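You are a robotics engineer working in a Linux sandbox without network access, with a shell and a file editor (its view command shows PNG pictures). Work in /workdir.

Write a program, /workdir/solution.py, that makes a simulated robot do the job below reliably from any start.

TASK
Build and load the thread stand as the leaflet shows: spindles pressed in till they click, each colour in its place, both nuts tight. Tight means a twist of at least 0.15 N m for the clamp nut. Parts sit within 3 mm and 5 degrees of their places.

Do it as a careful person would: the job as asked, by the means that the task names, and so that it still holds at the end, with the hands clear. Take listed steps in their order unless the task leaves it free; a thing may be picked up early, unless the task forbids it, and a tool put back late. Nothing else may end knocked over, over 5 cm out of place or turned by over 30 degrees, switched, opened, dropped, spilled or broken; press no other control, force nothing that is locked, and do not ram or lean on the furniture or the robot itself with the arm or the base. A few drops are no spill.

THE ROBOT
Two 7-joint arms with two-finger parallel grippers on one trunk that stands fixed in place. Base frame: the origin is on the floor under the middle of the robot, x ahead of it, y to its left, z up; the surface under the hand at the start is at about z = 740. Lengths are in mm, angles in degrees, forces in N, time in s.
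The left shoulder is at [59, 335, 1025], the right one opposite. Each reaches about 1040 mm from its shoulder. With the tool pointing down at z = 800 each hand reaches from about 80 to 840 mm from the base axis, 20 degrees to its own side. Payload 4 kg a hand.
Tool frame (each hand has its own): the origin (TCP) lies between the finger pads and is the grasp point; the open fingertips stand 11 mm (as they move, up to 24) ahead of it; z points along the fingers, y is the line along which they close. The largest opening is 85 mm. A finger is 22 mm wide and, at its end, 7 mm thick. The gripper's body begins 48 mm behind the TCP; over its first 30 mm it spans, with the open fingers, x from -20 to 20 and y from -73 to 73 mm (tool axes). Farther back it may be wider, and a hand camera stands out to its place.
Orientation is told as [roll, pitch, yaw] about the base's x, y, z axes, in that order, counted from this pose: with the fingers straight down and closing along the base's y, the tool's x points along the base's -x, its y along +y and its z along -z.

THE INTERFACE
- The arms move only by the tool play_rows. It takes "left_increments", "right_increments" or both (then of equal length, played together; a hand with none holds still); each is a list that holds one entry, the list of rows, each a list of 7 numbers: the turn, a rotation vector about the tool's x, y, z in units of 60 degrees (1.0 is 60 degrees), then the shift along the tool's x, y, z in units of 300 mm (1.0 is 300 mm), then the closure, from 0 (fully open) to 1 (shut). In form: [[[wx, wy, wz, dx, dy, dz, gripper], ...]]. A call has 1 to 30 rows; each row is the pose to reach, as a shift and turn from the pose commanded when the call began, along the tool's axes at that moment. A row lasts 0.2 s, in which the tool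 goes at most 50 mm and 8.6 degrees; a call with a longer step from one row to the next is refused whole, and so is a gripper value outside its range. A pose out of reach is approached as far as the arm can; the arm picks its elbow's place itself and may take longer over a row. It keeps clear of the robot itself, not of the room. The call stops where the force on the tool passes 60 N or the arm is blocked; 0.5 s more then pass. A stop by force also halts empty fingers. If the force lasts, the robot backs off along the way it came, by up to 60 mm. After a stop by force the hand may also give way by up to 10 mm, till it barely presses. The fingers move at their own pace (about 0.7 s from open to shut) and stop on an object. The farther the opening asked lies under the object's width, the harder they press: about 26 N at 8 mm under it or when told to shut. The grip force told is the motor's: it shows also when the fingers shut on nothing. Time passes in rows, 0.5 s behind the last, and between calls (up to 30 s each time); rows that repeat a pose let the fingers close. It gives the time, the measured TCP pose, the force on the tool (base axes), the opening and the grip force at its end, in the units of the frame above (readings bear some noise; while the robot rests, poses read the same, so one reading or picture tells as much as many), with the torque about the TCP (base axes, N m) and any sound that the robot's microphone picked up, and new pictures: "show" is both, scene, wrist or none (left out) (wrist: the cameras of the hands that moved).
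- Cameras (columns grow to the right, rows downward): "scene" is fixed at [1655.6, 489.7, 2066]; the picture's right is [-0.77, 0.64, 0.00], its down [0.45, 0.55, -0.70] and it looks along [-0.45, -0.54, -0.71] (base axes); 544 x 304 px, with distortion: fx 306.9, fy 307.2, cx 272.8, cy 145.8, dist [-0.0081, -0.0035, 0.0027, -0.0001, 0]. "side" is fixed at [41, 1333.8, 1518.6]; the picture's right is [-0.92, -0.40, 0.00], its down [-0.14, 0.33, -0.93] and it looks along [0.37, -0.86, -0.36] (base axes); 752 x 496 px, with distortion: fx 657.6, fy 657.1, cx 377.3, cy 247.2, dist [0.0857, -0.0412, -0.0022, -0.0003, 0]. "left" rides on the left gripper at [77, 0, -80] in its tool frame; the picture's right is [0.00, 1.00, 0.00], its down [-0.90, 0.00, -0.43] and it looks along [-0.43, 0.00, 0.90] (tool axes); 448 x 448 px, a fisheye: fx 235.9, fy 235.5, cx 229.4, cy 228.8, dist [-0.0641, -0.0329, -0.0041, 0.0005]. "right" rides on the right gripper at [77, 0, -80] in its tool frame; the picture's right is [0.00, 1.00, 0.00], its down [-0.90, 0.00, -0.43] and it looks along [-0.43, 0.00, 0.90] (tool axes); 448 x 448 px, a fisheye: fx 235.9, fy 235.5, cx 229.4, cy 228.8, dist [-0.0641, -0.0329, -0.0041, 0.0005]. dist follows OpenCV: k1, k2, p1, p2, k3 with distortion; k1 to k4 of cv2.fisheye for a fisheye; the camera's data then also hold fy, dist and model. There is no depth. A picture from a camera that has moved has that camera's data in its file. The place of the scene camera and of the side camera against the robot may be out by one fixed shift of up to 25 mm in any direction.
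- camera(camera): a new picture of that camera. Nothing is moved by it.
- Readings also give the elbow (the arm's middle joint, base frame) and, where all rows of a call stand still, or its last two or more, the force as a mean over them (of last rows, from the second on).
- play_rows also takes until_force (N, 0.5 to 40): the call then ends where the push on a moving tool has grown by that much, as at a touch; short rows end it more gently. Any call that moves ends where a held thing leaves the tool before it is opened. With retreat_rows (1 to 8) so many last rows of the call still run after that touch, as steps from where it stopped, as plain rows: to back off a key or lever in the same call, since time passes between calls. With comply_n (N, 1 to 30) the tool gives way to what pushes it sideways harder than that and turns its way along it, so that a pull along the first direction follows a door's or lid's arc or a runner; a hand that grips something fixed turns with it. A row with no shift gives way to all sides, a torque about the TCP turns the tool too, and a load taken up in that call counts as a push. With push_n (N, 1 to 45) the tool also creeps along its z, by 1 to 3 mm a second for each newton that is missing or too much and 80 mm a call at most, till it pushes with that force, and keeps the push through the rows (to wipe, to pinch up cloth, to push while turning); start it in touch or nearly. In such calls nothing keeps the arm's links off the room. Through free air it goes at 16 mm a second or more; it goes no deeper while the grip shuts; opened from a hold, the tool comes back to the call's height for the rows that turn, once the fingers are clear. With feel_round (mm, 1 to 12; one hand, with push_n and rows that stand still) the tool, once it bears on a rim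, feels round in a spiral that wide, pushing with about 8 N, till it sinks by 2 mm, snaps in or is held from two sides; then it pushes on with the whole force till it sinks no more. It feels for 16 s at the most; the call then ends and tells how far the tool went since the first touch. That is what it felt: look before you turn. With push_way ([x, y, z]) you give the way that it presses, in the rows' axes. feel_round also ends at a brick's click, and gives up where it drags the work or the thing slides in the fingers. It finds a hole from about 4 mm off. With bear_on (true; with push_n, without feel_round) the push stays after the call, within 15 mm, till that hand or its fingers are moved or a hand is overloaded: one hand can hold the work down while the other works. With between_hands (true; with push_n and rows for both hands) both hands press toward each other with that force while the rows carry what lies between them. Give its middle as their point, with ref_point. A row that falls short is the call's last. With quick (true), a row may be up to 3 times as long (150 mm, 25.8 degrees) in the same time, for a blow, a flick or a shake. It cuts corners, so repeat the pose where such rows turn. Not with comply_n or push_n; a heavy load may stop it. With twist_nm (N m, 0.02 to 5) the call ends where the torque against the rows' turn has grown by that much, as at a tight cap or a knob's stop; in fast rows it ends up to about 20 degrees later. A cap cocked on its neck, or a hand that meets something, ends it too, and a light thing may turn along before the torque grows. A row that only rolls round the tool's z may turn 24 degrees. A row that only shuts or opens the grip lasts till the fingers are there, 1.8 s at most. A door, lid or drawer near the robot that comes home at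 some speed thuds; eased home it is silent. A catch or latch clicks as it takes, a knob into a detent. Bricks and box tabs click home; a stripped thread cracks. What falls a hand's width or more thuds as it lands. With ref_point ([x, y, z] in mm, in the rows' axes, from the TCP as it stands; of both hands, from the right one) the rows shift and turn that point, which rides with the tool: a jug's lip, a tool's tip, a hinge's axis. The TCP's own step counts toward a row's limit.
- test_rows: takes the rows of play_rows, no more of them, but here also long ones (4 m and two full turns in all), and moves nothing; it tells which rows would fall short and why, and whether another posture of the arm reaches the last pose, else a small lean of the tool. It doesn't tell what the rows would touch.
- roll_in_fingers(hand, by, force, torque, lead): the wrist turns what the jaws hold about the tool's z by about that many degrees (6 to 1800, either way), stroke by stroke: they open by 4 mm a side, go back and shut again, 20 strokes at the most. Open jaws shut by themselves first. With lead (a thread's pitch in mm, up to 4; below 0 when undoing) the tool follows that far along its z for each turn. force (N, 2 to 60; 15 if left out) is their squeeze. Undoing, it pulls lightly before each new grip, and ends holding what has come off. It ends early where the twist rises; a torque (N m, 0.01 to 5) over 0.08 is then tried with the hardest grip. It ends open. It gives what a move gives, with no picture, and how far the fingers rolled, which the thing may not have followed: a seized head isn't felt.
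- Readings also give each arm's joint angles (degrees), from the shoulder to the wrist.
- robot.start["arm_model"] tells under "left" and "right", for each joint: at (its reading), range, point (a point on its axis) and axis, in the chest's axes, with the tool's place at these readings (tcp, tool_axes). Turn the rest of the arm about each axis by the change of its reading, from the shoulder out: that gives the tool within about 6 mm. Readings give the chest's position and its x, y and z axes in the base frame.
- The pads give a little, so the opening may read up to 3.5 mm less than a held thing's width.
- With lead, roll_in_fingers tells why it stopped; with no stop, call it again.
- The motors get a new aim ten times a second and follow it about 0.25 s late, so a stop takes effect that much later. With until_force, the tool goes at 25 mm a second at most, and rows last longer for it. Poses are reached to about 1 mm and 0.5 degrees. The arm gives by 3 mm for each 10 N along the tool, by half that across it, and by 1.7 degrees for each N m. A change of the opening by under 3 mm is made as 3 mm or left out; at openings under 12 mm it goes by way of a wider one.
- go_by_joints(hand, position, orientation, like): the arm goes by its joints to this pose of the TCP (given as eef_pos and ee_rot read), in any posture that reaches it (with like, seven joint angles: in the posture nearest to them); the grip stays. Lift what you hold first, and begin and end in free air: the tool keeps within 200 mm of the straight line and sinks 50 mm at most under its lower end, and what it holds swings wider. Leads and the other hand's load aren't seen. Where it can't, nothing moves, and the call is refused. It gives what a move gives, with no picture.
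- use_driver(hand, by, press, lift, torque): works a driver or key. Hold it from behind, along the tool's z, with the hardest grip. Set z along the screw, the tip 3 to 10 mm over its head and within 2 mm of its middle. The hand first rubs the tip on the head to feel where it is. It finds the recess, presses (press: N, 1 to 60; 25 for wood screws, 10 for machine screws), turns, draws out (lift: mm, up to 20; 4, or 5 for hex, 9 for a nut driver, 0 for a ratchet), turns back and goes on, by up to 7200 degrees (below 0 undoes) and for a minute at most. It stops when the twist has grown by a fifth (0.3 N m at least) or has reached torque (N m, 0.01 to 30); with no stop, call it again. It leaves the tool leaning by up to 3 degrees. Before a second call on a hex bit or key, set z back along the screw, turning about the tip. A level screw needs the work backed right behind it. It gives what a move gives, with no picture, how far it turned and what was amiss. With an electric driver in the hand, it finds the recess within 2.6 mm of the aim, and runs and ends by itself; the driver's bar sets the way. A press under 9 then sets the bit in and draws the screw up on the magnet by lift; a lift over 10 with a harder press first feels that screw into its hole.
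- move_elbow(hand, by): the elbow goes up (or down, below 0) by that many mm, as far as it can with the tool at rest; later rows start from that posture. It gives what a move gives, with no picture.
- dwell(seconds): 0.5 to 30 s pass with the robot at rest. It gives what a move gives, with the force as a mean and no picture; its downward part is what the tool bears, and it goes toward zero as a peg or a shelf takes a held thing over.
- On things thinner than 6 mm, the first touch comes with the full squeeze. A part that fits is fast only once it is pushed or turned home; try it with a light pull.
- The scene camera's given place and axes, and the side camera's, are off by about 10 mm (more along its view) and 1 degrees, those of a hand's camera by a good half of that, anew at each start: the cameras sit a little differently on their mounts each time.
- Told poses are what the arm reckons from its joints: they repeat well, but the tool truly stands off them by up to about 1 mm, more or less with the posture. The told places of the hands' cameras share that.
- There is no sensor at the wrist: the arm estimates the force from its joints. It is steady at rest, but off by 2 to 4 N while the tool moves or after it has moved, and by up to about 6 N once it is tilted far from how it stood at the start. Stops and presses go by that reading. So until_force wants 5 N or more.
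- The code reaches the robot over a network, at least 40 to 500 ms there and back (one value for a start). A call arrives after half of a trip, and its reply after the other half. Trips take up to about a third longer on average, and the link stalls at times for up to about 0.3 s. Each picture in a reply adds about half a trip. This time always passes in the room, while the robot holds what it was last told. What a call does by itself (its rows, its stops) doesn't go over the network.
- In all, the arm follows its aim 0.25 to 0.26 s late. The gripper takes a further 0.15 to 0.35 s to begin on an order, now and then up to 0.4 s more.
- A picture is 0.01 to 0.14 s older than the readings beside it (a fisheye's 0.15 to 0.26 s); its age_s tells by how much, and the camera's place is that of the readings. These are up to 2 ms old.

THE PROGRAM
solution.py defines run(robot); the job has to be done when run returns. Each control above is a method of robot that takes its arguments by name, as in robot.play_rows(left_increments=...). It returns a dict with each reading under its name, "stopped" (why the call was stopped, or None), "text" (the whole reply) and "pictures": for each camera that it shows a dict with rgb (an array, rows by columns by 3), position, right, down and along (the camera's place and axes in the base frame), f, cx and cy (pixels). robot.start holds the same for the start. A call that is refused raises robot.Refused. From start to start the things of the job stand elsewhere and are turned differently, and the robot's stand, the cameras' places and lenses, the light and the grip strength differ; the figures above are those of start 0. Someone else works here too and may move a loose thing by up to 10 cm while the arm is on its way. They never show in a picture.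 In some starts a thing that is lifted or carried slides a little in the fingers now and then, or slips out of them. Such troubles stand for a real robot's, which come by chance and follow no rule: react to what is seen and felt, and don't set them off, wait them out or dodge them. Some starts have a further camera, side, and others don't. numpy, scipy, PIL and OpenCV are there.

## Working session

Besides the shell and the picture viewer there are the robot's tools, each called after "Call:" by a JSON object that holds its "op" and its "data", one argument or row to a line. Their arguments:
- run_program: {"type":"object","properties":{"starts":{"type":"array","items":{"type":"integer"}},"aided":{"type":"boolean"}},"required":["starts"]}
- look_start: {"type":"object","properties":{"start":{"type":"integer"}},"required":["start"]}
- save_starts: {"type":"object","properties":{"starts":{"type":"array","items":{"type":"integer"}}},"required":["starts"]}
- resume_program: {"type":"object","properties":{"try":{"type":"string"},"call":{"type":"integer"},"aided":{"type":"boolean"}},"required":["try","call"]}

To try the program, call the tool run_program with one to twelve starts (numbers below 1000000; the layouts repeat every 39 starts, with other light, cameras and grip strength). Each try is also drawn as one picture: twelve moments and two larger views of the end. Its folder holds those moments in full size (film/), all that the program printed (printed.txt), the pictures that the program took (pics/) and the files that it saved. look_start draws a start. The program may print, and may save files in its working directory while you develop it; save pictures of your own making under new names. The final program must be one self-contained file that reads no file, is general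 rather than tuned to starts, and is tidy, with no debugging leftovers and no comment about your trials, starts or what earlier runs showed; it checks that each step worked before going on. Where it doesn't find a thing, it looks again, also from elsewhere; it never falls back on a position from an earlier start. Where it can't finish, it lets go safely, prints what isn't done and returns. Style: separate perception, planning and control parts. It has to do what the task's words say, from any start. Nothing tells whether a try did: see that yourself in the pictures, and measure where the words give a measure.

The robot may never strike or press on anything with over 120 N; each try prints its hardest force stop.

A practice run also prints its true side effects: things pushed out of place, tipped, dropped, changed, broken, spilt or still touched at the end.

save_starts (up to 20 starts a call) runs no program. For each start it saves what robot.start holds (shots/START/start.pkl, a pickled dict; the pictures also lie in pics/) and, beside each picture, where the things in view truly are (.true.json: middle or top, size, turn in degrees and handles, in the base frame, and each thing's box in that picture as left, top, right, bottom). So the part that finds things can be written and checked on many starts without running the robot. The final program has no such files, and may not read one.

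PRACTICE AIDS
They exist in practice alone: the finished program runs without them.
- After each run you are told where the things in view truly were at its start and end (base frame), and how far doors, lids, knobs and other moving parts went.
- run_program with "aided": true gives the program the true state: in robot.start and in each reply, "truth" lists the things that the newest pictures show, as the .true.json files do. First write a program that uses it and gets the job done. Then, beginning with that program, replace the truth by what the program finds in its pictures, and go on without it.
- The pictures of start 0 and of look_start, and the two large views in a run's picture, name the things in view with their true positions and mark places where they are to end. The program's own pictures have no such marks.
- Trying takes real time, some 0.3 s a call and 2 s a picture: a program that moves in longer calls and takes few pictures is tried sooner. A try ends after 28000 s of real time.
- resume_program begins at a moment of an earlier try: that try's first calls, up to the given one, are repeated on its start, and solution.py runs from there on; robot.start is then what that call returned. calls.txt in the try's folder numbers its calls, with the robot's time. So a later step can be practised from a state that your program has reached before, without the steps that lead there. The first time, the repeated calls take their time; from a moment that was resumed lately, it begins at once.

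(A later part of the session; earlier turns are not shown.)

View /workdir/v/side.png

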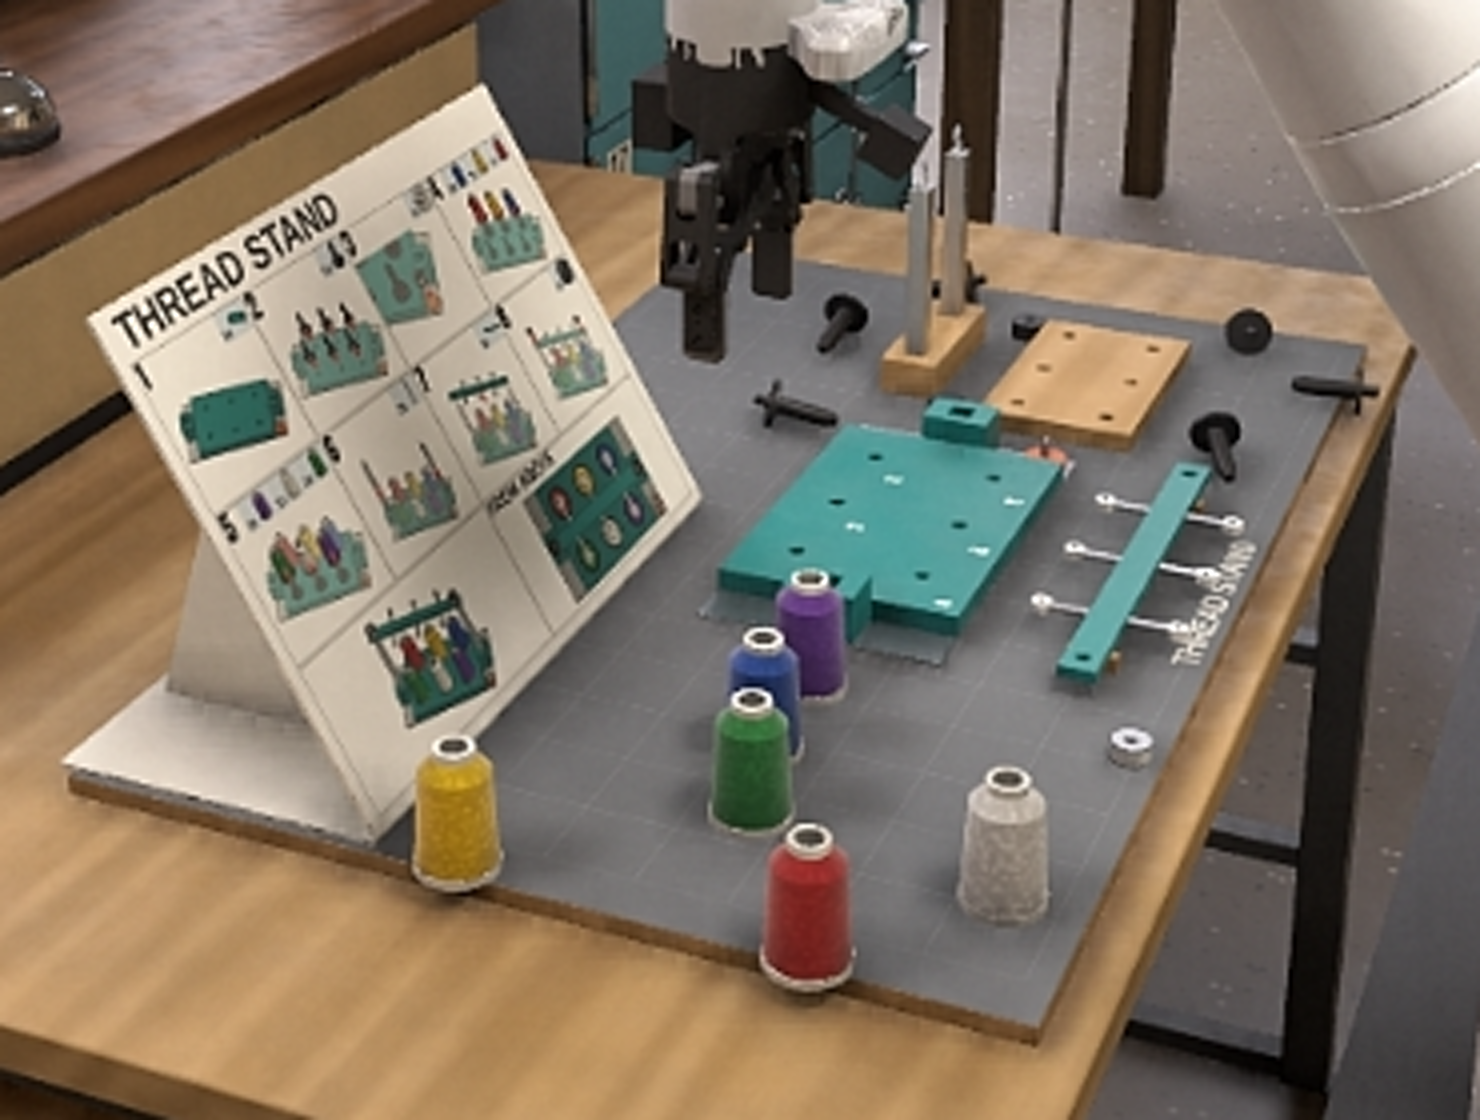

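View /workdir/v/right.png

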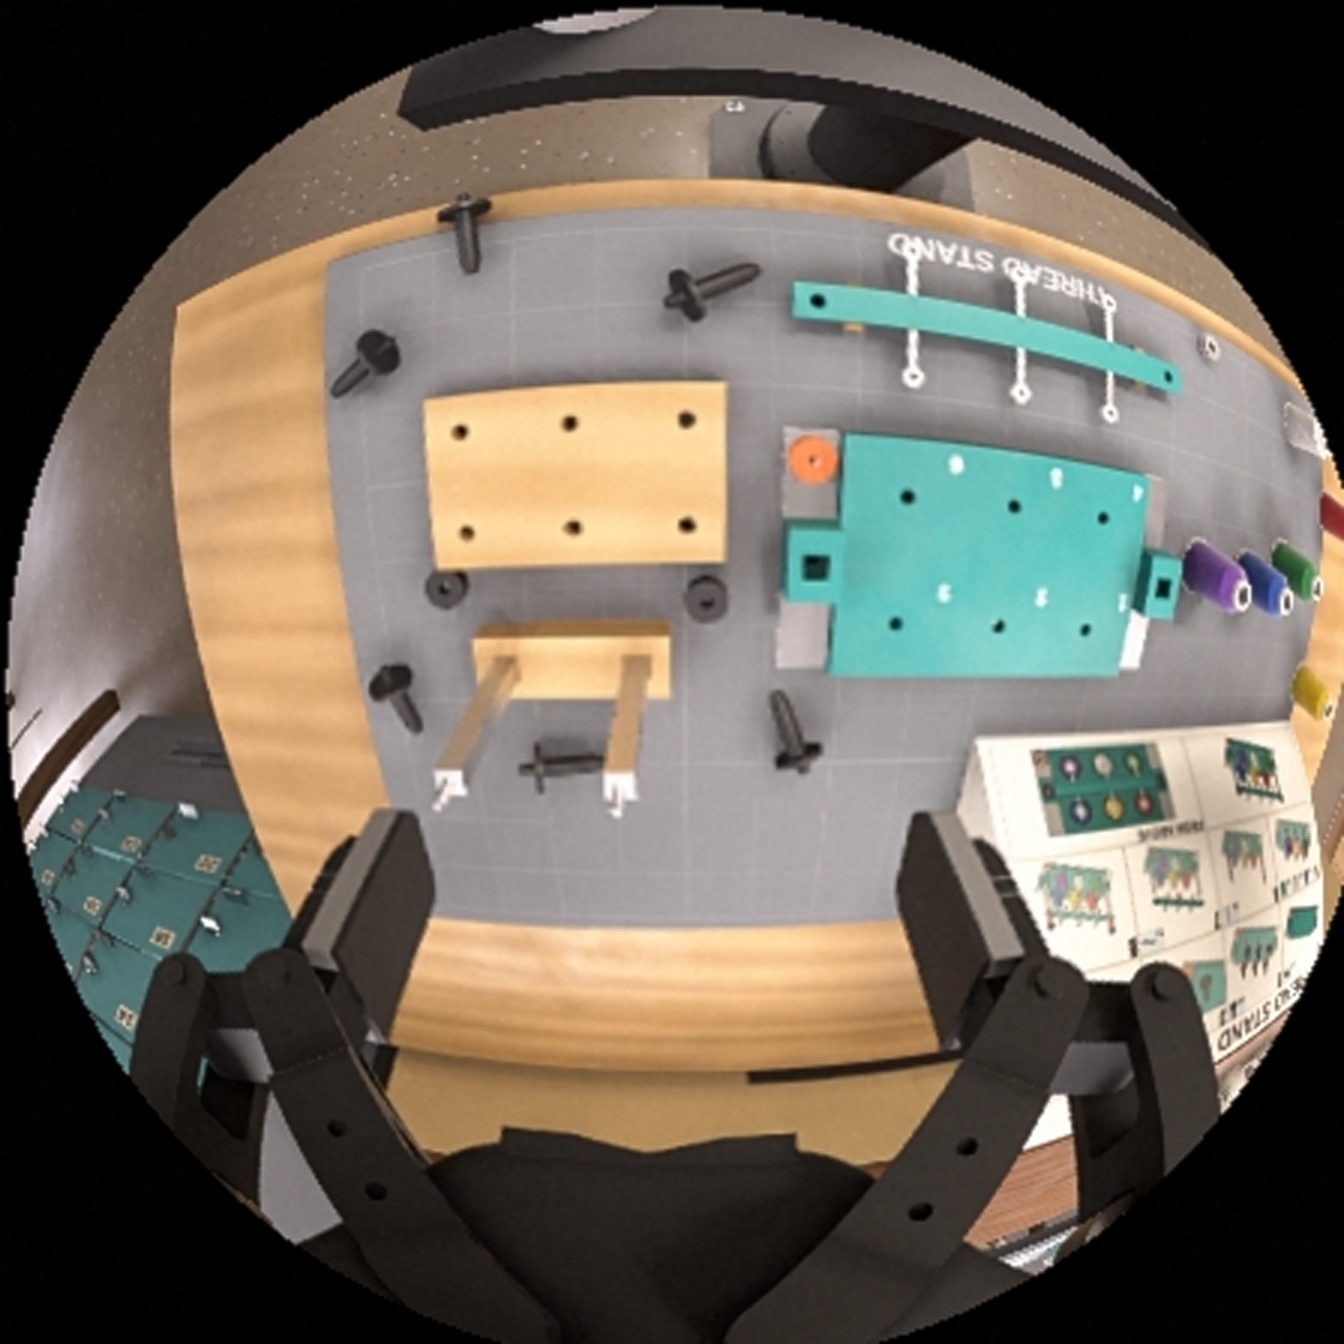

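View /workdir/v/left.png

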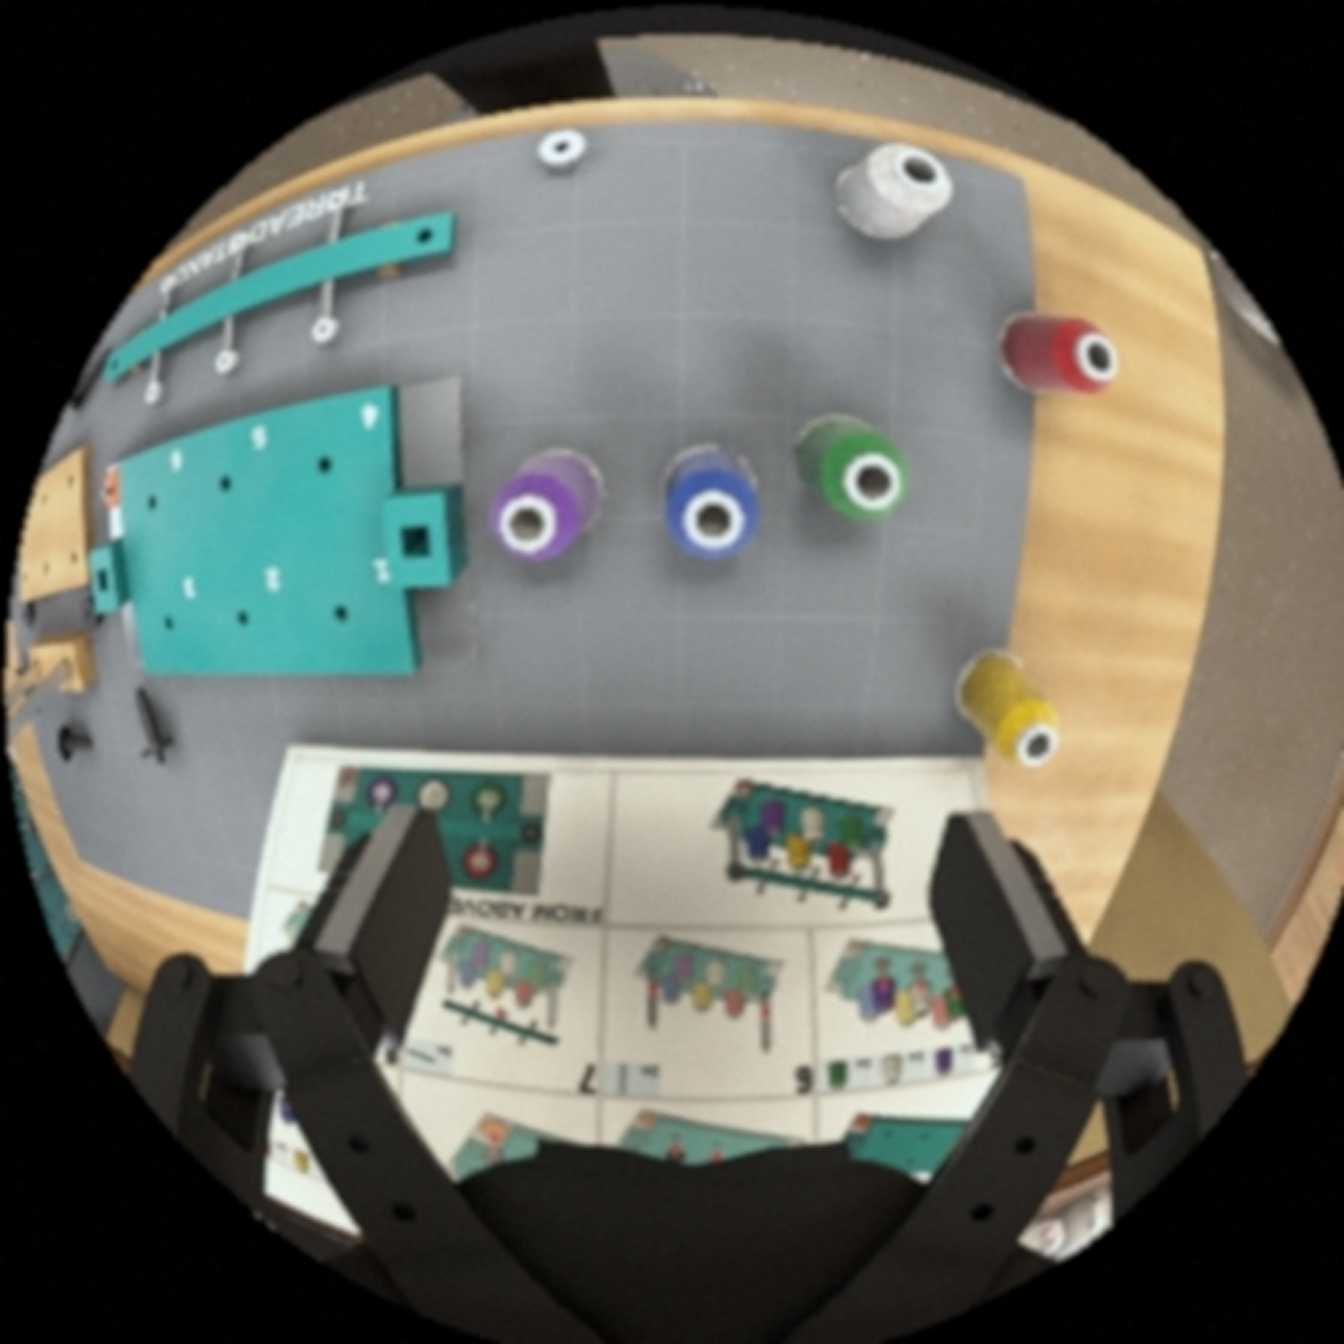

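```bash
cd /workdir; cat > /tmp/a.py <<'E'
import pickle,cv2,json,glob,numpy as np
for s in range(39):
    d=pickle.load(open(f'shots/{s}/start.pkl','rb'))
    T={}
    for f in glob.glob(f'shots/{s}/pics/*.true.json'):
        for t in json.load(open(f))['things']:
            T[(t['name'],tuple(t['centre']))]=t
    print(s, list(d['pictures']), d['left_eef_pos'],d['right_eef_pos'],d['left_ee_rot'],d['right_ee_rot'])
    if s<6:
      for k,t in sorted(T.items()): print('    ',t['name'],t['centre'],t['size'],t['yaw'],t['tilt'])
    else:
      print('    ',sorted(set(k[0] for k in T)-{'cone spindle','square post','thread guide bar','spare bobbin'}),[ (t['centre'],t['yaw']) for k,t in T.items() if 'bar' in k[0]], [t['tilt'] for k,t in T.items() if 'spindle' in k[0]])
E
python3 /tmp/a.py
```

```text
0 ['scene', 'right', 'left', 'side'] [509.2, 189.5, 1003.7] [472.6, -269.5, 1077.1] [-0.1, 0.0, 0.0] [0.1, -0.1, 0.3]
     blue mini cone [491.0, 198.0, 786.0] [44.0, 42.0, 68.0] 175.0 0
     cone spindle [296.0, -393.0, 758.0] [34.0, 33.0, 59.0] 98.0 90
     cone spindle [345.0, -250.0, 764.0] [34.0, 33.0, 59.0] -154.0 106
     cone spindle [375.0, -459.0, 764.0] [34.0, 33.0, 59.0] 28.0 106
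     cone spindle [599.0, -458.0, 764.0] [34.0, 33.0, 59.0] 101.0 106
     cone spindle [624.0, -197.0, 764.0] [34.0, 33.0, 59.0] -68.0 106
     cone spindle [649.0, -348.0, 764.0] [34.0, 33.0, 59.0] 177.0 106
     green mini cone [473.0, 259.0, 786.0] [44.0, 42.0, 68.0] 80.0 0
     purple mini cone [492.0, 126.0, 786.0] [44.0, 42.0, 68.0] -38.0 0
     red mini cone [403.0, 362.0, 786.0] [44.0, 42.0, 68.0] -179.0 0
     spare bobbin [308.0, 127.0, 758.0] [21.0, 20.0, 12.0] 171.0 0
     square post [570.0, -375.0, 836.0] [14.0, 14.0, 169.0] -90.0 0
     square post [570.0, -295.0, 836.0] [14.0, 14.0, 169.0] -90.0 0
     thread guide bar [352.0, -65.0, 766.0] [284.0, 92.0, 8.0] -90.0 0
     white mini cone [333.0, 278.0, 786.0] [44.0, 42.0, 68.0] -94.0 0
     yellow mini cone [591.0, 358.0, 786.0] [44.0, 42.0, 68.0] 175.0 0
1 ['scene', 'right', 'left', 'side'] [495.0, 223.5, 1051.9] [468.0, -276.3, 1020.6] [-0.1, 0.0, 0.0] [0.0, -0.1, 0.0]
     blue mini cone [539.0, 200.0, 786.0] [44.0, 42.0, 68.0] 138.0 0
     cone spindle [364.0, -357.0, 764.0] [34.0, 33.0, 59.0] 132.0 106
     cone spindle [439.0, -408.0, 764.0] [34.0, 33.0, 59.0] 29.0 106
     cone spindle [496.0, -458.0, 764.0] [34.0, 33.0, 59.0] -39.0 106
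     cone spindle [605.0, -448.0, 764.0] [34.0, 33.0, 59.0] 103.0 106
     cone spindle [679.0, -456.0, 764.0] [34.0, 33.0, 59.0] -7.0 106
     cone spindle [715.0, -182.0, 764.0] [34.0, 33.0, 59.0] 125.0 106
     green mini cone [360.0, 295.0, 786.0] [44.0, 42.0, 68.0] -130.0 0
     purple mini cone [490.0, 289.0, 786.0] [44.0, 42.0, 68.0] 60.0 0
     red mini cone [455.0, 433.0, 759.0] [44.0, 42.0, 68.0] 167.0 94
     spare bobbin [622.0, 157.0, 758.0] [21.0, 20.0, 12.0] 103.0 0
     square post [620.0, -375.0, 836.0] [14.0, 14.0, 169.0] -90.0 0
     square post [620.0, -295.0, 836.0] [14.0, 14.0, 169.0] -90.0 0
     thread guide bar [402.0, -65.0, 766.0] [284.0, 92.0, 8.0] -90.0 0
     white mini cone [622.0, 332.0, 786.0] [44.0, 42.0, 68.0] 81.0 0
     yellow mini cone [386.0, 177.0, 786.0] [44.0, 42.0, 68.0] -123.0 0
2 ['scene', 'right', 'left', 'side'] [428.6, 167.6, 1074.9] [471.3, -269.9, 1026.5] [0.0, 0.0, 0.1] [0.0, 0.0, 0.1]
     blue mini cone [675.0, 214.0, 786.0] [44.0, 42.0, 68.0] 116.0 0
     cone spindle [447.0, -406.0, 764.0] [34.0, 33.0, 59.0] -176.0 106
     cone spindle [480.0, -269.0, 764.0] [34.0, 33.0, 59.0] -100.0 106
     cone spindle [503.0, -461.0, 764.0] [34.0, 33.0, 59.0] 127.0 106
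     cone spindle [566.0, -492.0, 764.0] [34.0, 33.0, 59.0] -96.0 106
     cone spindle [671.0, -246.0, 764.0] [34.0, 33.0, 59.0] -19.0 106
     cone spindle [762.0, -385.0, 764.0] [34.0, 33.0, 59.0] -174.0 106
     green mini cone [567.0, 218.0, 786.0] [44.0, 42.0, 68.0] -154.0 0
     purple mini cone [477.0, 231.0, 786.0] [44.0, 42.0, 68.0] -177.0 0
     red mini cone [695.0, 303.0, 786.0] [44.0, 42.0, 68.0] -4.0 0
     spare bobbin [683.0, 139.0, 758.0] [21.0, 20.0, 12.0] -123.0 0
     square post [670.0, -375.0, 836.0] [14.0, 14.0, 169.0] -90.0 0
     square post [670.0, -295.0, 836.0] [14.0, 14.0, 169.0] -90.0 0
     thread guide bar [452.0, -65.0, 766.0] [284.0, 92.0, 8.0] -90.0 0
     white mini cone [670.0, 421.0, 759.0] [44.0, 42.0, 68.0] -20.0 94
     yellow mini cone [538.0, 299.0, 786.0] [44.0, 42.0, 68.0] -157.0 0
3 ['scene', 'right', 'left', 'side'] [449.6, 96.0, 1069.8] [460.3, -390.5, 1102.1] [0.0, 0.0, 0.0] [0.0, 0.0, 0.0]
     blue mini cone [310.0, 309.0, 786.0] [44.0, 42.0, 68.0] -59.0 0
     cone spindle [286.0, -387.0, 759.0] [34.0, 33.0, 59.0] -146.0 121
     cone spindle [388.0, -275.0, 770.0] [34.0, 33.0, 59.0] 146.0 86
     cone spindle [398.0, -443.0, 764.0] [34.0, 33.0, 59.0] -95.0 106
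     cone spindle [467.0, -428.0, 771.0] [34.0, 33.0, 59.0] 127.0 84
     cone spindle [571.0, -438.0, 764.0] [34.0, 33.0, 59.0] 161.0 106
     cone spindle [640.0, -136.0, 764.0] [34.0, 33.0, 59.0] 80.0 106
     green mini cone [560.0, 219.0, 786.0] [44.0, 42.0, 68.0] 89.0 0
     purple mini cone [551.0, 332.0, 786.0] [44.0, 42.0, 68.0] 163.0 0
     red mini cone [397.0, 197.0, 786.0] [44.0, 42.0, 68.0] 28.0 0
     spare bobbin [480.0, 360.0, 758.0] [21.0, 20.0, 12.0] 124.0 0
     square post [570.0, -375.0, 836.0] [14.0, 14.0, 169.0] -90.0 0
     square post [570.0, -295.0, 836.0] [14.0, 14.0, 169.0] -90.0 0
     thread guide bar [352.0, -65.0, 766.0] [284.0, 92.0, 8.0] -90.0 0
     white mini cone [468.0, 128.0, 786.0] [44.0, 42.0, 68.0] 50.0 0
     yellow mini cone [573.0, 133.0, 786.0] [44.0, 42.0, 68.0] -131.0 0
4 ['scene', 'right', 'left', 'side'] [489.6, 235.9, 1041.6] [490.8, -233.4, 1043.7] [0.0, 0.0, 0.1] [0.0, -0.1, 0.0]
     blue mini cone [647.0, 324.0, 786.0] [44.0, 42.0, 68.0] 161.0 0
     cone spindle [570.0, -388.0, 758.0] [34.0, 33.0, 59.0] 177.0 90
     cone spindle [649.0, -382.0, 764.0] [34.0, 33.0, 59.0] 98.0 106
     cone spindle [708.0, -143.0, 764.0] [34.0, 33.0, 59.0] -18.0 106
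     cone spindle [716.0, -69.0, 764.0] [34.0, 33.0, 59.0] -126.0 106
     cone spindle [718.0, -235.0, 764.0] [34.0, 33.0, 59.0] 137.0 106
     cone spindle [734.0, -306.0, 764.0] [34.0, 33.0, 59.0] 124.0 106
     green mini cone [451.0, 414.0, 786.0] [44.0, 42.0, 68.0] -50.0 0
     purple mini cone [538.0, 361.0, 786.0] [44.0, 42.0, 68.0] 69.0 0
     red mini cone [428.0, 325.0, 786.0] [44.0, 42.0, 68.0] -14.0 0
     spare bobbin [668.0, 263.0, 758.0] [21.0, 20.0, 12.0] -105.0 0
     square post [670.0, -275.0, 836.0] [14.0, 14.0, 169.0] -90.0 0
     square post [670.0, -195.0, 836.0] [14.0, 14.0, 169.0] -90.0 0
     thread guide bar [452.0, 35.0, 766.0] [284.0, 92.0, 8.0] -90.0 0
     white mini cone [490.0, 251.0, 786.0] [44.0, 42.0, 68.0] 55.0 0
     yellow mini cone [591.0, 221.0, 786.0] [44.0, 42.0, 68.0] 148.0 0
5 ['scene', 'right', 'left', 'side'] [538.6, 71.9, 1055.9] [538.3, -370.1, 1005.9] [0.0, 0.0, 0.1] [0.0, -0.1, 0.1]
     blue mini cone [348.0, 165.0, 786.0] [44.0, 42.0, 68.0] 58.0 0
     cone spindle [280.0, -307.0, 758.0] [34.0, 33.0, 59.0] -99.0 124
     cone spindle [310.0, -391.0, 764.0] [34.0, 33.0, 59.0] -24.0 106
     cone spindle [393.0, -324.0, 770.0] [34.0, 33.0, 59.0] 25.0 84
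     cone spindle [444.0, -522.0, 764.0] [34.0, 33.0, 59.0] 15.0 106
     cone spindle [611.0, -390.0, 764.0] [34.0, 33.0, 59.0] -24.0 106
     cone spindle [649.0, -291.0, 764.0] [34.0, 33.0, 59.0] -111.0 106
     green mini cone [480.0, 157.0, 786.0] [44.0, 42.0, 68.0] -13.0 0
     purple mini cone [586.0, 252.0, 786.0] [44.0, 42.0, 68.0] 39.0 0
     red mini cone [564.0, 113.0, 786.0] [44.0, 42.0, 68.0] -35.0 0
     spare bobbin [537.0, 324.0, 751.0] [21.0, 20.0, 12.0] 137.0 44
     square post [570.0, -425.0, 836.0] [14.0, 14.0, 169.0] -90.0 0
     square post [570.0, -345.0, 836.0] [14.0, 14.0, 169.0] -90.0 0
     thread guide bar [352.0, -115.0, 766.0] [284.0, 92.0, 8.0] -90.0 0
     white mini cone [400.0, 365.0, 759.0] [44.0, 42.0, 68.0] -168.0 94
     yellow mini cone [382.0, 79.0, 786.0] [44.0, 42.0, 68.0] -160.0 0
6 ['scene', 'right', 'left', 'side'] [470.0, 273.0, 1041.6] [503.2, -205.1, 1025.8] [0.0, 0.0, 0.1] [0.1, 0.0, 0.1]
     ['blue mini cone', 'green mini cone', 'purple mini cone', 'red mini cone', 'white mini cone', 'yellow mini cone'] [([352.0, -15.0, 766.0], -90.0)] [106, 85, 106, 106, 106, 106]
7 ['scene', 'right', 'left', 'side'] [510.9, 183.0, 1036.0] [472.4, -269.9, 1079.4] [0.0, 0.1, 0.1] [0.1, 0.0, 0.0]
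     ['blue mini cone', 'green mini cone', 'purple mini cone', 'red mini cone', 'white mini cone', 'yellow mini cone'] [([452.0, -15.0, 766.0], -90.0)] [86, 106, 106, 106, 106, 106]
8 ['scene', 'right', 'left', 'side'] [495.1, 383.4, 1080.0] [443.3, -122.3, 1097.3] [0.0, 0.0, 0.1] [0.1, -0.1, 0.1]
     ['blue mini cone', 'green mini cone', 'purple mini cone', 'red mini cone', 'white mini cone', 'yellow mini cone'] [([402.0, 85.0, 766.0], -90.0)] [106, 106, 81, 106, 106, 86]
9 ['scene', 'right', 'left', 'side'] [493.9, 226.4, 1009.0] [422.4, -181.6, 1104.1] [0.0, 0.0, 0.0] [0.1, 0.0, 0.0]
     ['blue mini cone', 'green mini cone', 'purple mini cone', 'red mini cone', 'white mini cone', 'yellow mini cone'] [([402.0, 35.0, 766.0], -90.0)] [106, 106, 106, 106, 83, 106]
10 ['scene', 'right', 'left', 'side'] [464.2, 283.3, 1054.3] [447.2, -107.2, 1079.1] [0.0, 0.0, 0.0] [0.0, 0.0, 0.0]
     ['blue mini cone', 'green mini cone', 'purple mini cone', 'red mini cone', 'white mini cone', 'yellow mini cone'] [([352.0, 35.0, 766.0], -90.0)] [106, 106, 106, 106, 90, 106]
11 ['scene', 'right', 'left', 'side'] [519.2, 161.0, 1029.0] [458.7, -290.9, 1100.2] [0.0, 0.0, 0.0] [0.0, 0.0, 0.0]
     ['blue mini cone', 'green mini cone', 'purple mini cone', 'red mini cone', 'white mini cone', 'yellow mini cone'] [([302.0, -15.0, 766.0], -90.0)] [106, 106, 106, 106, 106, 106]
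12 ['scene', 'right', 'left', 'side'] [492.5, 230.6, 1052.6] [489.9, -235.1, 995.2] [0.0, -0.1, 0.1] [0.0, 0.0, 0.0]
     ['blue mini cone', 'green mini cone', 'purple mini cone', 'red mini cone', 'white mini cone', 'yellow mini cone'] [([352.0, -15.0, 766.0], -90.0)] [106, 106, 82, 121, 106, 106]
13 ['scene', 'right', 'left', 'side'] [450.7, 304.3, 1058.6] [373.0, -49.3, 1038.1] [0.0, -0.2, -0.1] [0.0, 0.0, 0.1]
     ['blue mini cone', 'green mini cone', 'purple mini cone', 'red mini cone', 'white mini cone', 'yellow mini cone'] [([402.0, 85.0, 766.0], -90.0)] [106, 106, 82, 83, 106, 106]
14 ['scene', 'right', 'left', 'side'] [473.9, 264.3, 1083.2] [441.5, -127.7, 1096.3] [0.2, 0.0, -0.5] [0.0, 0.0, 0.1]
     ['blue mini cone', 'green mini cone', 'purple mini cone', 'red mini cone', 'white mini cone', 'yellow mini cone'] [([452.0, 35.0, 766.0], -90.0)] [106, 106, 106, 106, 106, 106]
15 ['scene', 'right', 'left', 'side'] [493.2, 322.6, 1033.0] [514.4, -174.3, 1042.6] [0.0, -0.2, 0.1] [0.0, 0.0, 0.1]
     ['blue mini cone', 'green mini cone', 'purple mini cone', 'red mini cone', 'white mini cone', 'yellow mini cone'] [([302.0, 35.0, 766.0], -90.0)] [106, 106, 121, 111, 106, 106]
16 ['scene', 'right', 'left', 'side'] [533.9, 101.0, 999.8] [570.6, -400.2, 1004.9] [0.0, 0.1, 0.1] [0.0, -0.1, 0.1]
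     ['blue mini cone', 'green mini cone', 'purple mini cone', 'red mini cone', 'white mini cone', 'yellow mini cone'] [([302.0, -65.0, 766.0], -90.0)] [86, 106, 106, 106, 106, 106]
17 ['scene', 'right', 'left', 'side'] [512.5, 180.6, 1020.5] [486.8, -241.5, 1010.9] [0.0, 0.0, 0.1] [0.0, -0.1, 0.0]
     ['blue mini cone', 'green mini cone', 'purple mini cone', 'red mini cone', 'white mini cone', 'yellow mini cone'] [([402.0, -65.0, 766.0], -90.0)] [106, 83, 106, 80, 106, 106]
18 ['scene', 'right', 'left', 'side'] [375.6, 28.6, 1042.9] [433.2, -328.4, 1089.6] [0.0, 0.0, 0.1] [-0.1, -0.1, 0.0]
     ['blue mini cone', 'green mini cone', 'purple mini cone', 'red mini cone', 'white mini cone', 'yellow mini cone'] [([402.0, -115.0, 766.0], -90.0)] [106, 106, 106, 106, 84, 106]
19 ['scene', 'right', 'left', 'side'] [448.8, 100.3, 1099.3] [495.4, -459.7, 1016.9] [0.0, 0.0, 0.0] [0.0, -0.1, 0.0]
     ['blue mini cone', 'green mini cone', 'purple mini cone', 'red mini cone', 'white mini cone', 'yellow mini cone'] [([352.0, -115.0, 766.0], -90.0)] [106, 106, 106, 106, 106, 106]
20 ['scene', 'right', 'left', 'side'] [460.2, 350.5, 1072.9] [519.7, -157.7, 1010.3] [0.0, 0.0, 0.1] [0.2, 0.0, 0.1]
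     ['blue mini cone', 'green mini cone', 'purple mini cone', 'red mini cone', 'white mini cone', 'yellow mini cone'] [([402.0, 35.0, 766.0], -90.0)] [0, 106, 106, 82, 106, 106]
21 ['scene', 'right', 'left', 'side'] [484.4, 246.6, 1041.0] [521.8, -152.1, 1036.6] [0.0, 0.0, 0.1] [0.0, 0.0, 0.0]
     ['blue mini cone', 'green mini cone', 'purple mini cone', 'red mini cone', 'white mini cone', 'yellow mini cone'] [([452.0, -15.0, 766.0], -90.0)] [106, 106, 106, 106, 39, 106]
22 ['scene', 'right', 'left', 'side'] [523.8, 144.8, 1007.1] [467.5, -276.7, 1055.1] [0.0, 0.0, 0.0] [0.0, -0.1, 0.1]
     ['blue mini cone', 'green mini cone', 'purple mini cone', 'red mini cone', 'white mini cone', 'yellow mini cone'] [([352.0, -115.0, 766.0], -90.0)] [106, 106, 82, 106, 106, 106]
23 ['scene', 'right', 'left', 'side'] [451.4, 87.2, 1078.4] [467.5, -277.3, 1019.6] [-0.1, 0.1, 0.1] [0.0, 0.0, 0.0]
     ['blue mini cone', 'green mini cone', 'purple mini cone', 'red mini cone', 'white mini cone', 'yellow mini cone'] [([502.0, -115.0, 766.0], -90.0)] [106, 106, 85, 106, 106, 106]
24 ['scene', 'right', 'left', 'side'] [513.1, 178.3, 1019.4] [509.9, -187.9, 1028.9] [-0.1, 0.0, 0.0] [0.0, 0.0, 0.1]
     ['blue mini cone', 'green mini cone', 'purple mini cone', 'red mini cone', 'white mini cone', 'yellow mini cone'] [([352.0, -15.0, 766.0], -90.0)] [85, 106, 106, 106, 106, 106]
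25 ['scene', 'right', 'left', 'side'] [522.2, 273.3, 1034.4] [423.6, -178.9, 1099.5] [0.0, 0.0, 0.0] [0.0, -0.1, 0.0]
     ['blue mini cone', 'green mini cone', 'purple mini cone', 'red mini cone', 'white mini cone', 'yellow mini cone'] [([402.0, -15.0, 766.0], -90.0)] [106, 106, 106, 106, 106, 106]
26 ['scene', 'right', 'left', 'side'] [461.7, 354.5, 1096.0] [451.9, -82.6, 1052.3] [0.1, 0.0, 0.1] [0.1, 0.1, -0.1]
     ['blue mini cone', 'green mini cone', 'purple mini cone', 'red mini cone', 'white mini cone', 'yellow mini cone'] [([302.0, 85.0, 766.0], -90.0)] [106, 106, 106, 106, 106, 106]
27 ['scene', 'right', 'left', 'side'] [474.1, 265.0, 1083.9] [434.4, -152.0, 1087.5] [0.0, 0.0, 0.0] [0.1, -0.2, 0.0]
     ['blue mini cone', 'green mini cone', 'purple mini cone', 'red mini cone', 'white mini cone', 'yellow mini cone'] [([452.0, -15.0, 766.0], -90.0)] [106, 106, 106, 106, 106, 106]
28 ['scene', 'right', 'left', 'side'] [411.6, 204.8, 1082.7] [499.4, -213.9, 998.9] [0.0, 0.0, 0.1] [0.1, -0.1, 0.1]
     ['blue mini cone', 'green mini cone', 'purple mini cone', 'red mini cone', 'white mini cone', 'yellow mini cone'] [([402.0, -15.0, 766.0], -90.0)] [85, 106, 106, 106, 106, 106]
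29 ['scene', 'right', 'left', 'side'] [440.5, 383.0, 1058.4] [446.7, -109.2, 1083.8] [0.0, -0.1, 0.1] [-0.1, 0.1, 0.0]
     ['blue mini cone', 'green mini cone', 'purple mini cone', 'red mini cone', 'white mini cone', 'yellow mini cone'] [([452.0, 85.0, 766.0], -90.0)] [106, 84, 106, 106, 106, 106]
30 ['scene', 'right', 'left', 'side'] [480.3, 253.8, 1088.6] [440.7, -131.7, 1083.0] [0.0, 0.0, 0.0] [0.0, 0.1, -0.1]
     ['blue mini cone', 'green mini cone', 'purple mini cone', 'red mini cone', 'white mini cone', 'yellow mini cone'] [([452.0, 35.0, 766.0], -90.0)] [106, 106, 90, 107, 81, 106]
31 ['scene', 'right', 'left', 'side'] [428.8, 166.6, 1086.1] [371.2, -685.6, 1022.3] [0.0, 0.0, 0.1] [-0.1, 0.0, 0.0]
     ['blue mini cone', 'green mini cone', 'purple mini cone', 'red mini cone', 'white mini cone', 'yellow mini cone'] [([452.0, -65.0, 766.0], -90.0)] [106, 106, 106, 106, 106, 106]
32 ['scene', 'right', 'left', 'side'] [487.9, 239.5, 1032.3] [445.5, -113.6, 1070.4] [-0.1, -0.1, 0.0] [0.1, 0.0, 0.0]
     ['blue mini cone', 'green mini cone', 'purple mini cone', 'red mini cone', 'white mini cone', 'yellow mini cone'] [([502.0, -15.0, 766.0], -90.0)] [106, 106, 106, 106, 106, 106]
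33 ['scene', 'right', 'left', 'side'] [407.0, 214.6, 1090.8] [517.1, -167.6, 1017.4] [0.0, -0.1, 0.1] [-0.1, -0.1, 0.1]
     ['blue mini cone', 'green mini cone', 'purple mini cone', 'red mini cone', 'white mini cone', 'yellow mini cone'] [([452.0, -15.0, 766.0], -90.0)] [106, 106, 84, 106, 106, 106]
34 ['scene', 'right', 'left', 'side'] [452.7, 80.4, 1091.7] [475.6, -359.2, 999.9] [0.0, 0.0, 0.1] [0.0, -0.1, 0.1]
     ['blue mini cone', 'green mini cone', 'purple mini cone', 'red mini cone', 'white mini cone', 'yellow mini cone'] [([402.0, -65.0, 766.0], -90.0)] [106, 106, 106, 106, 106, 81]
35 ['scene', 'right', 'left', 'side'] [522.2, 151.8, 1008.6] [472.2, -270.0, 1048.6] [0.1, 0.0, 0.1] [0.0, -0.1, 0.0]
     ['blue mini cone', 'green mini cone', 'purple mini cone', 'red mini cone', 'white mini cone', 'yellow mini cone'] [([402.0, -115.0, 766.0], -90.0)] [106, 106, 106, 106, 106, 106]
36 ['scene', 'right', 'left', 'side'] [449.3, 96.0, 1039.1] [463.3, -284.3, 1048.8] [0.0, -0.1, -0.1] [0.0, 0.0, 0.0]
     ['blue mini cone', 'green mini cone', 'purple mini cone', 'red mini cone', 'white mini cone', 'yellow mini cone'] [([452.0, -115.0, 766.0], -90.0)] [106, 106, 106, 39, 106, 106]
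37 ['scene', 'right', 'left', 'side'] [467.3, 277.8, 1047.4] [523.7, -144.9, 1016.6] [0.0, 0.0, 0.1] [0.1, 0.0, 0.1]
     ['blue mini cone', 'green mini cone', 'purple mini cone', 'red mini cone', 'white mini cone', 'yellow mini cone'] [([452.0, 85.0, 766.0], -90.0)] [106, 106, 106, 106, 106, 106]
38 ['scene', 'right', 'left', 'side'] [464.8, 281.4, 1020.8] [449.3, -97.9, 1070.5] [0.0, 0.0, 0.0] [0.0, 0.0, 0.0]
     ['blue mini cone', 'green mini cone', 'purple mini cone', 'red mini cone', 'white mini cone', 'yellow mini cone'] [([402.0, 85.0, 766.0], -90.0)] [106, 106, 106, 83, 106, 106]
```

```bash
cd /workdir; cat > common.py <<'E'
import pickle,cv2,json,glob,numpy as np
def load(s): return pickle.load(open(f'/workdir/shots/{s}/start.pkl','rb'))
def truth(s):
    T={}
    for f in glob.glob(f'/workdir/shots/{s}/pics/*.true.json'):
        for t in json.load(open(f))['things']:
            T[(t['name'],tuple(t['centre']))]=t
    return list(T.values())
def project(cam,P):
    P=np.asarray(P,float); d=P-np.asarray(cam['position'])
    x=d@np.asarray(cam['right']); y=d@np.asarray(cam['down']); z=d@np.asarray(cam['along'])
    k=np.asarray(cam['dist'])
    if cam['model']=='fisheye':
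        r=np.hypot(x,y)+1e-9; th=np.arctan2(r,z); t2=th*th
        td=th*(1+t2*(k[0]+t2*(k[1]+t2*(k[2]+t2*k[3]))))
        u=td*x/r; v=td*y/r
        u=np.where(th>1.2,1e3,u)
    else:
        a=x/z;b=y/z;r2=a*a+b*b; g=1+r2*(k[0]+r2*(k[1]+r2*k[4]))
        u=a*g+2*k[2]*a*b+k[3]*(r2+2*a*a); v=b*g+k[2]*(r2+2*b*b)+2*k[3]*a*b
    return np.stack([u*cam['f']+cam['cx'],v*cam['fy']+cam['cy']],-1)
def ortho(cam,x0,x1,y0,y1,z,res=1.0):
    xs=np.arange(x1,x0,-res); ys=np.arange(y1,y0,-res)
    X,Y=np.meshgrid(xs,ys,indexing='ij')
    uv=project(cam,np.stack([X,Y,np.full_like(X,z)],-1)).astype(np.float32)
    return cv2.remap(np.ascontiguousarray(cam['rgb']),uv[...,0],uv[...,1],cv2.INTER_CUBIC)
def montage(ims,n):
    h=max(i.shape[0] for i in ims); w=max(i.shape[1] for i in ims)
    R=(len(ims)+n-1)//n
    M=np.zeros((R*h,n*w,3),np.uint8)
    for k,i in enumerate(ims): M[k//n*h:k//n*h+i.shape[0],k%n*w:k%n*w+i.shape[1]]=i
    return M
def save(n,im): cv2.imwrite(n,np.ascontiguousarray(im[:,:,::-1]))
def label(im,t):
    im=np.ascontiguousarray(im).copy(); cv2.putText(im,str(t),(4,16),0,0.55,(255,0,255),2); return im
E
cat > /tmp/a.py <<'E'
import sys; sys.path.insert(0,'/workdir')
from common import *
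for part in range(2):
  ims=[]
  for s in range(part*20,min(39,part*20+20)):
    d=load(s); b=[t for t in truth(s) if 'bar' in t['name']][0]['centre']
    ox,oy=b[0]-352,b[1]+65
    ims.append(label(ortho(d['pictures']['right'],ox+230,ox+730,oy-560,oy-60,760,1.25),s))
  save(f'v/m{part}.png',montage(ims,5))
E
python3 /tmp/a.py
```

```text
(no output)
```

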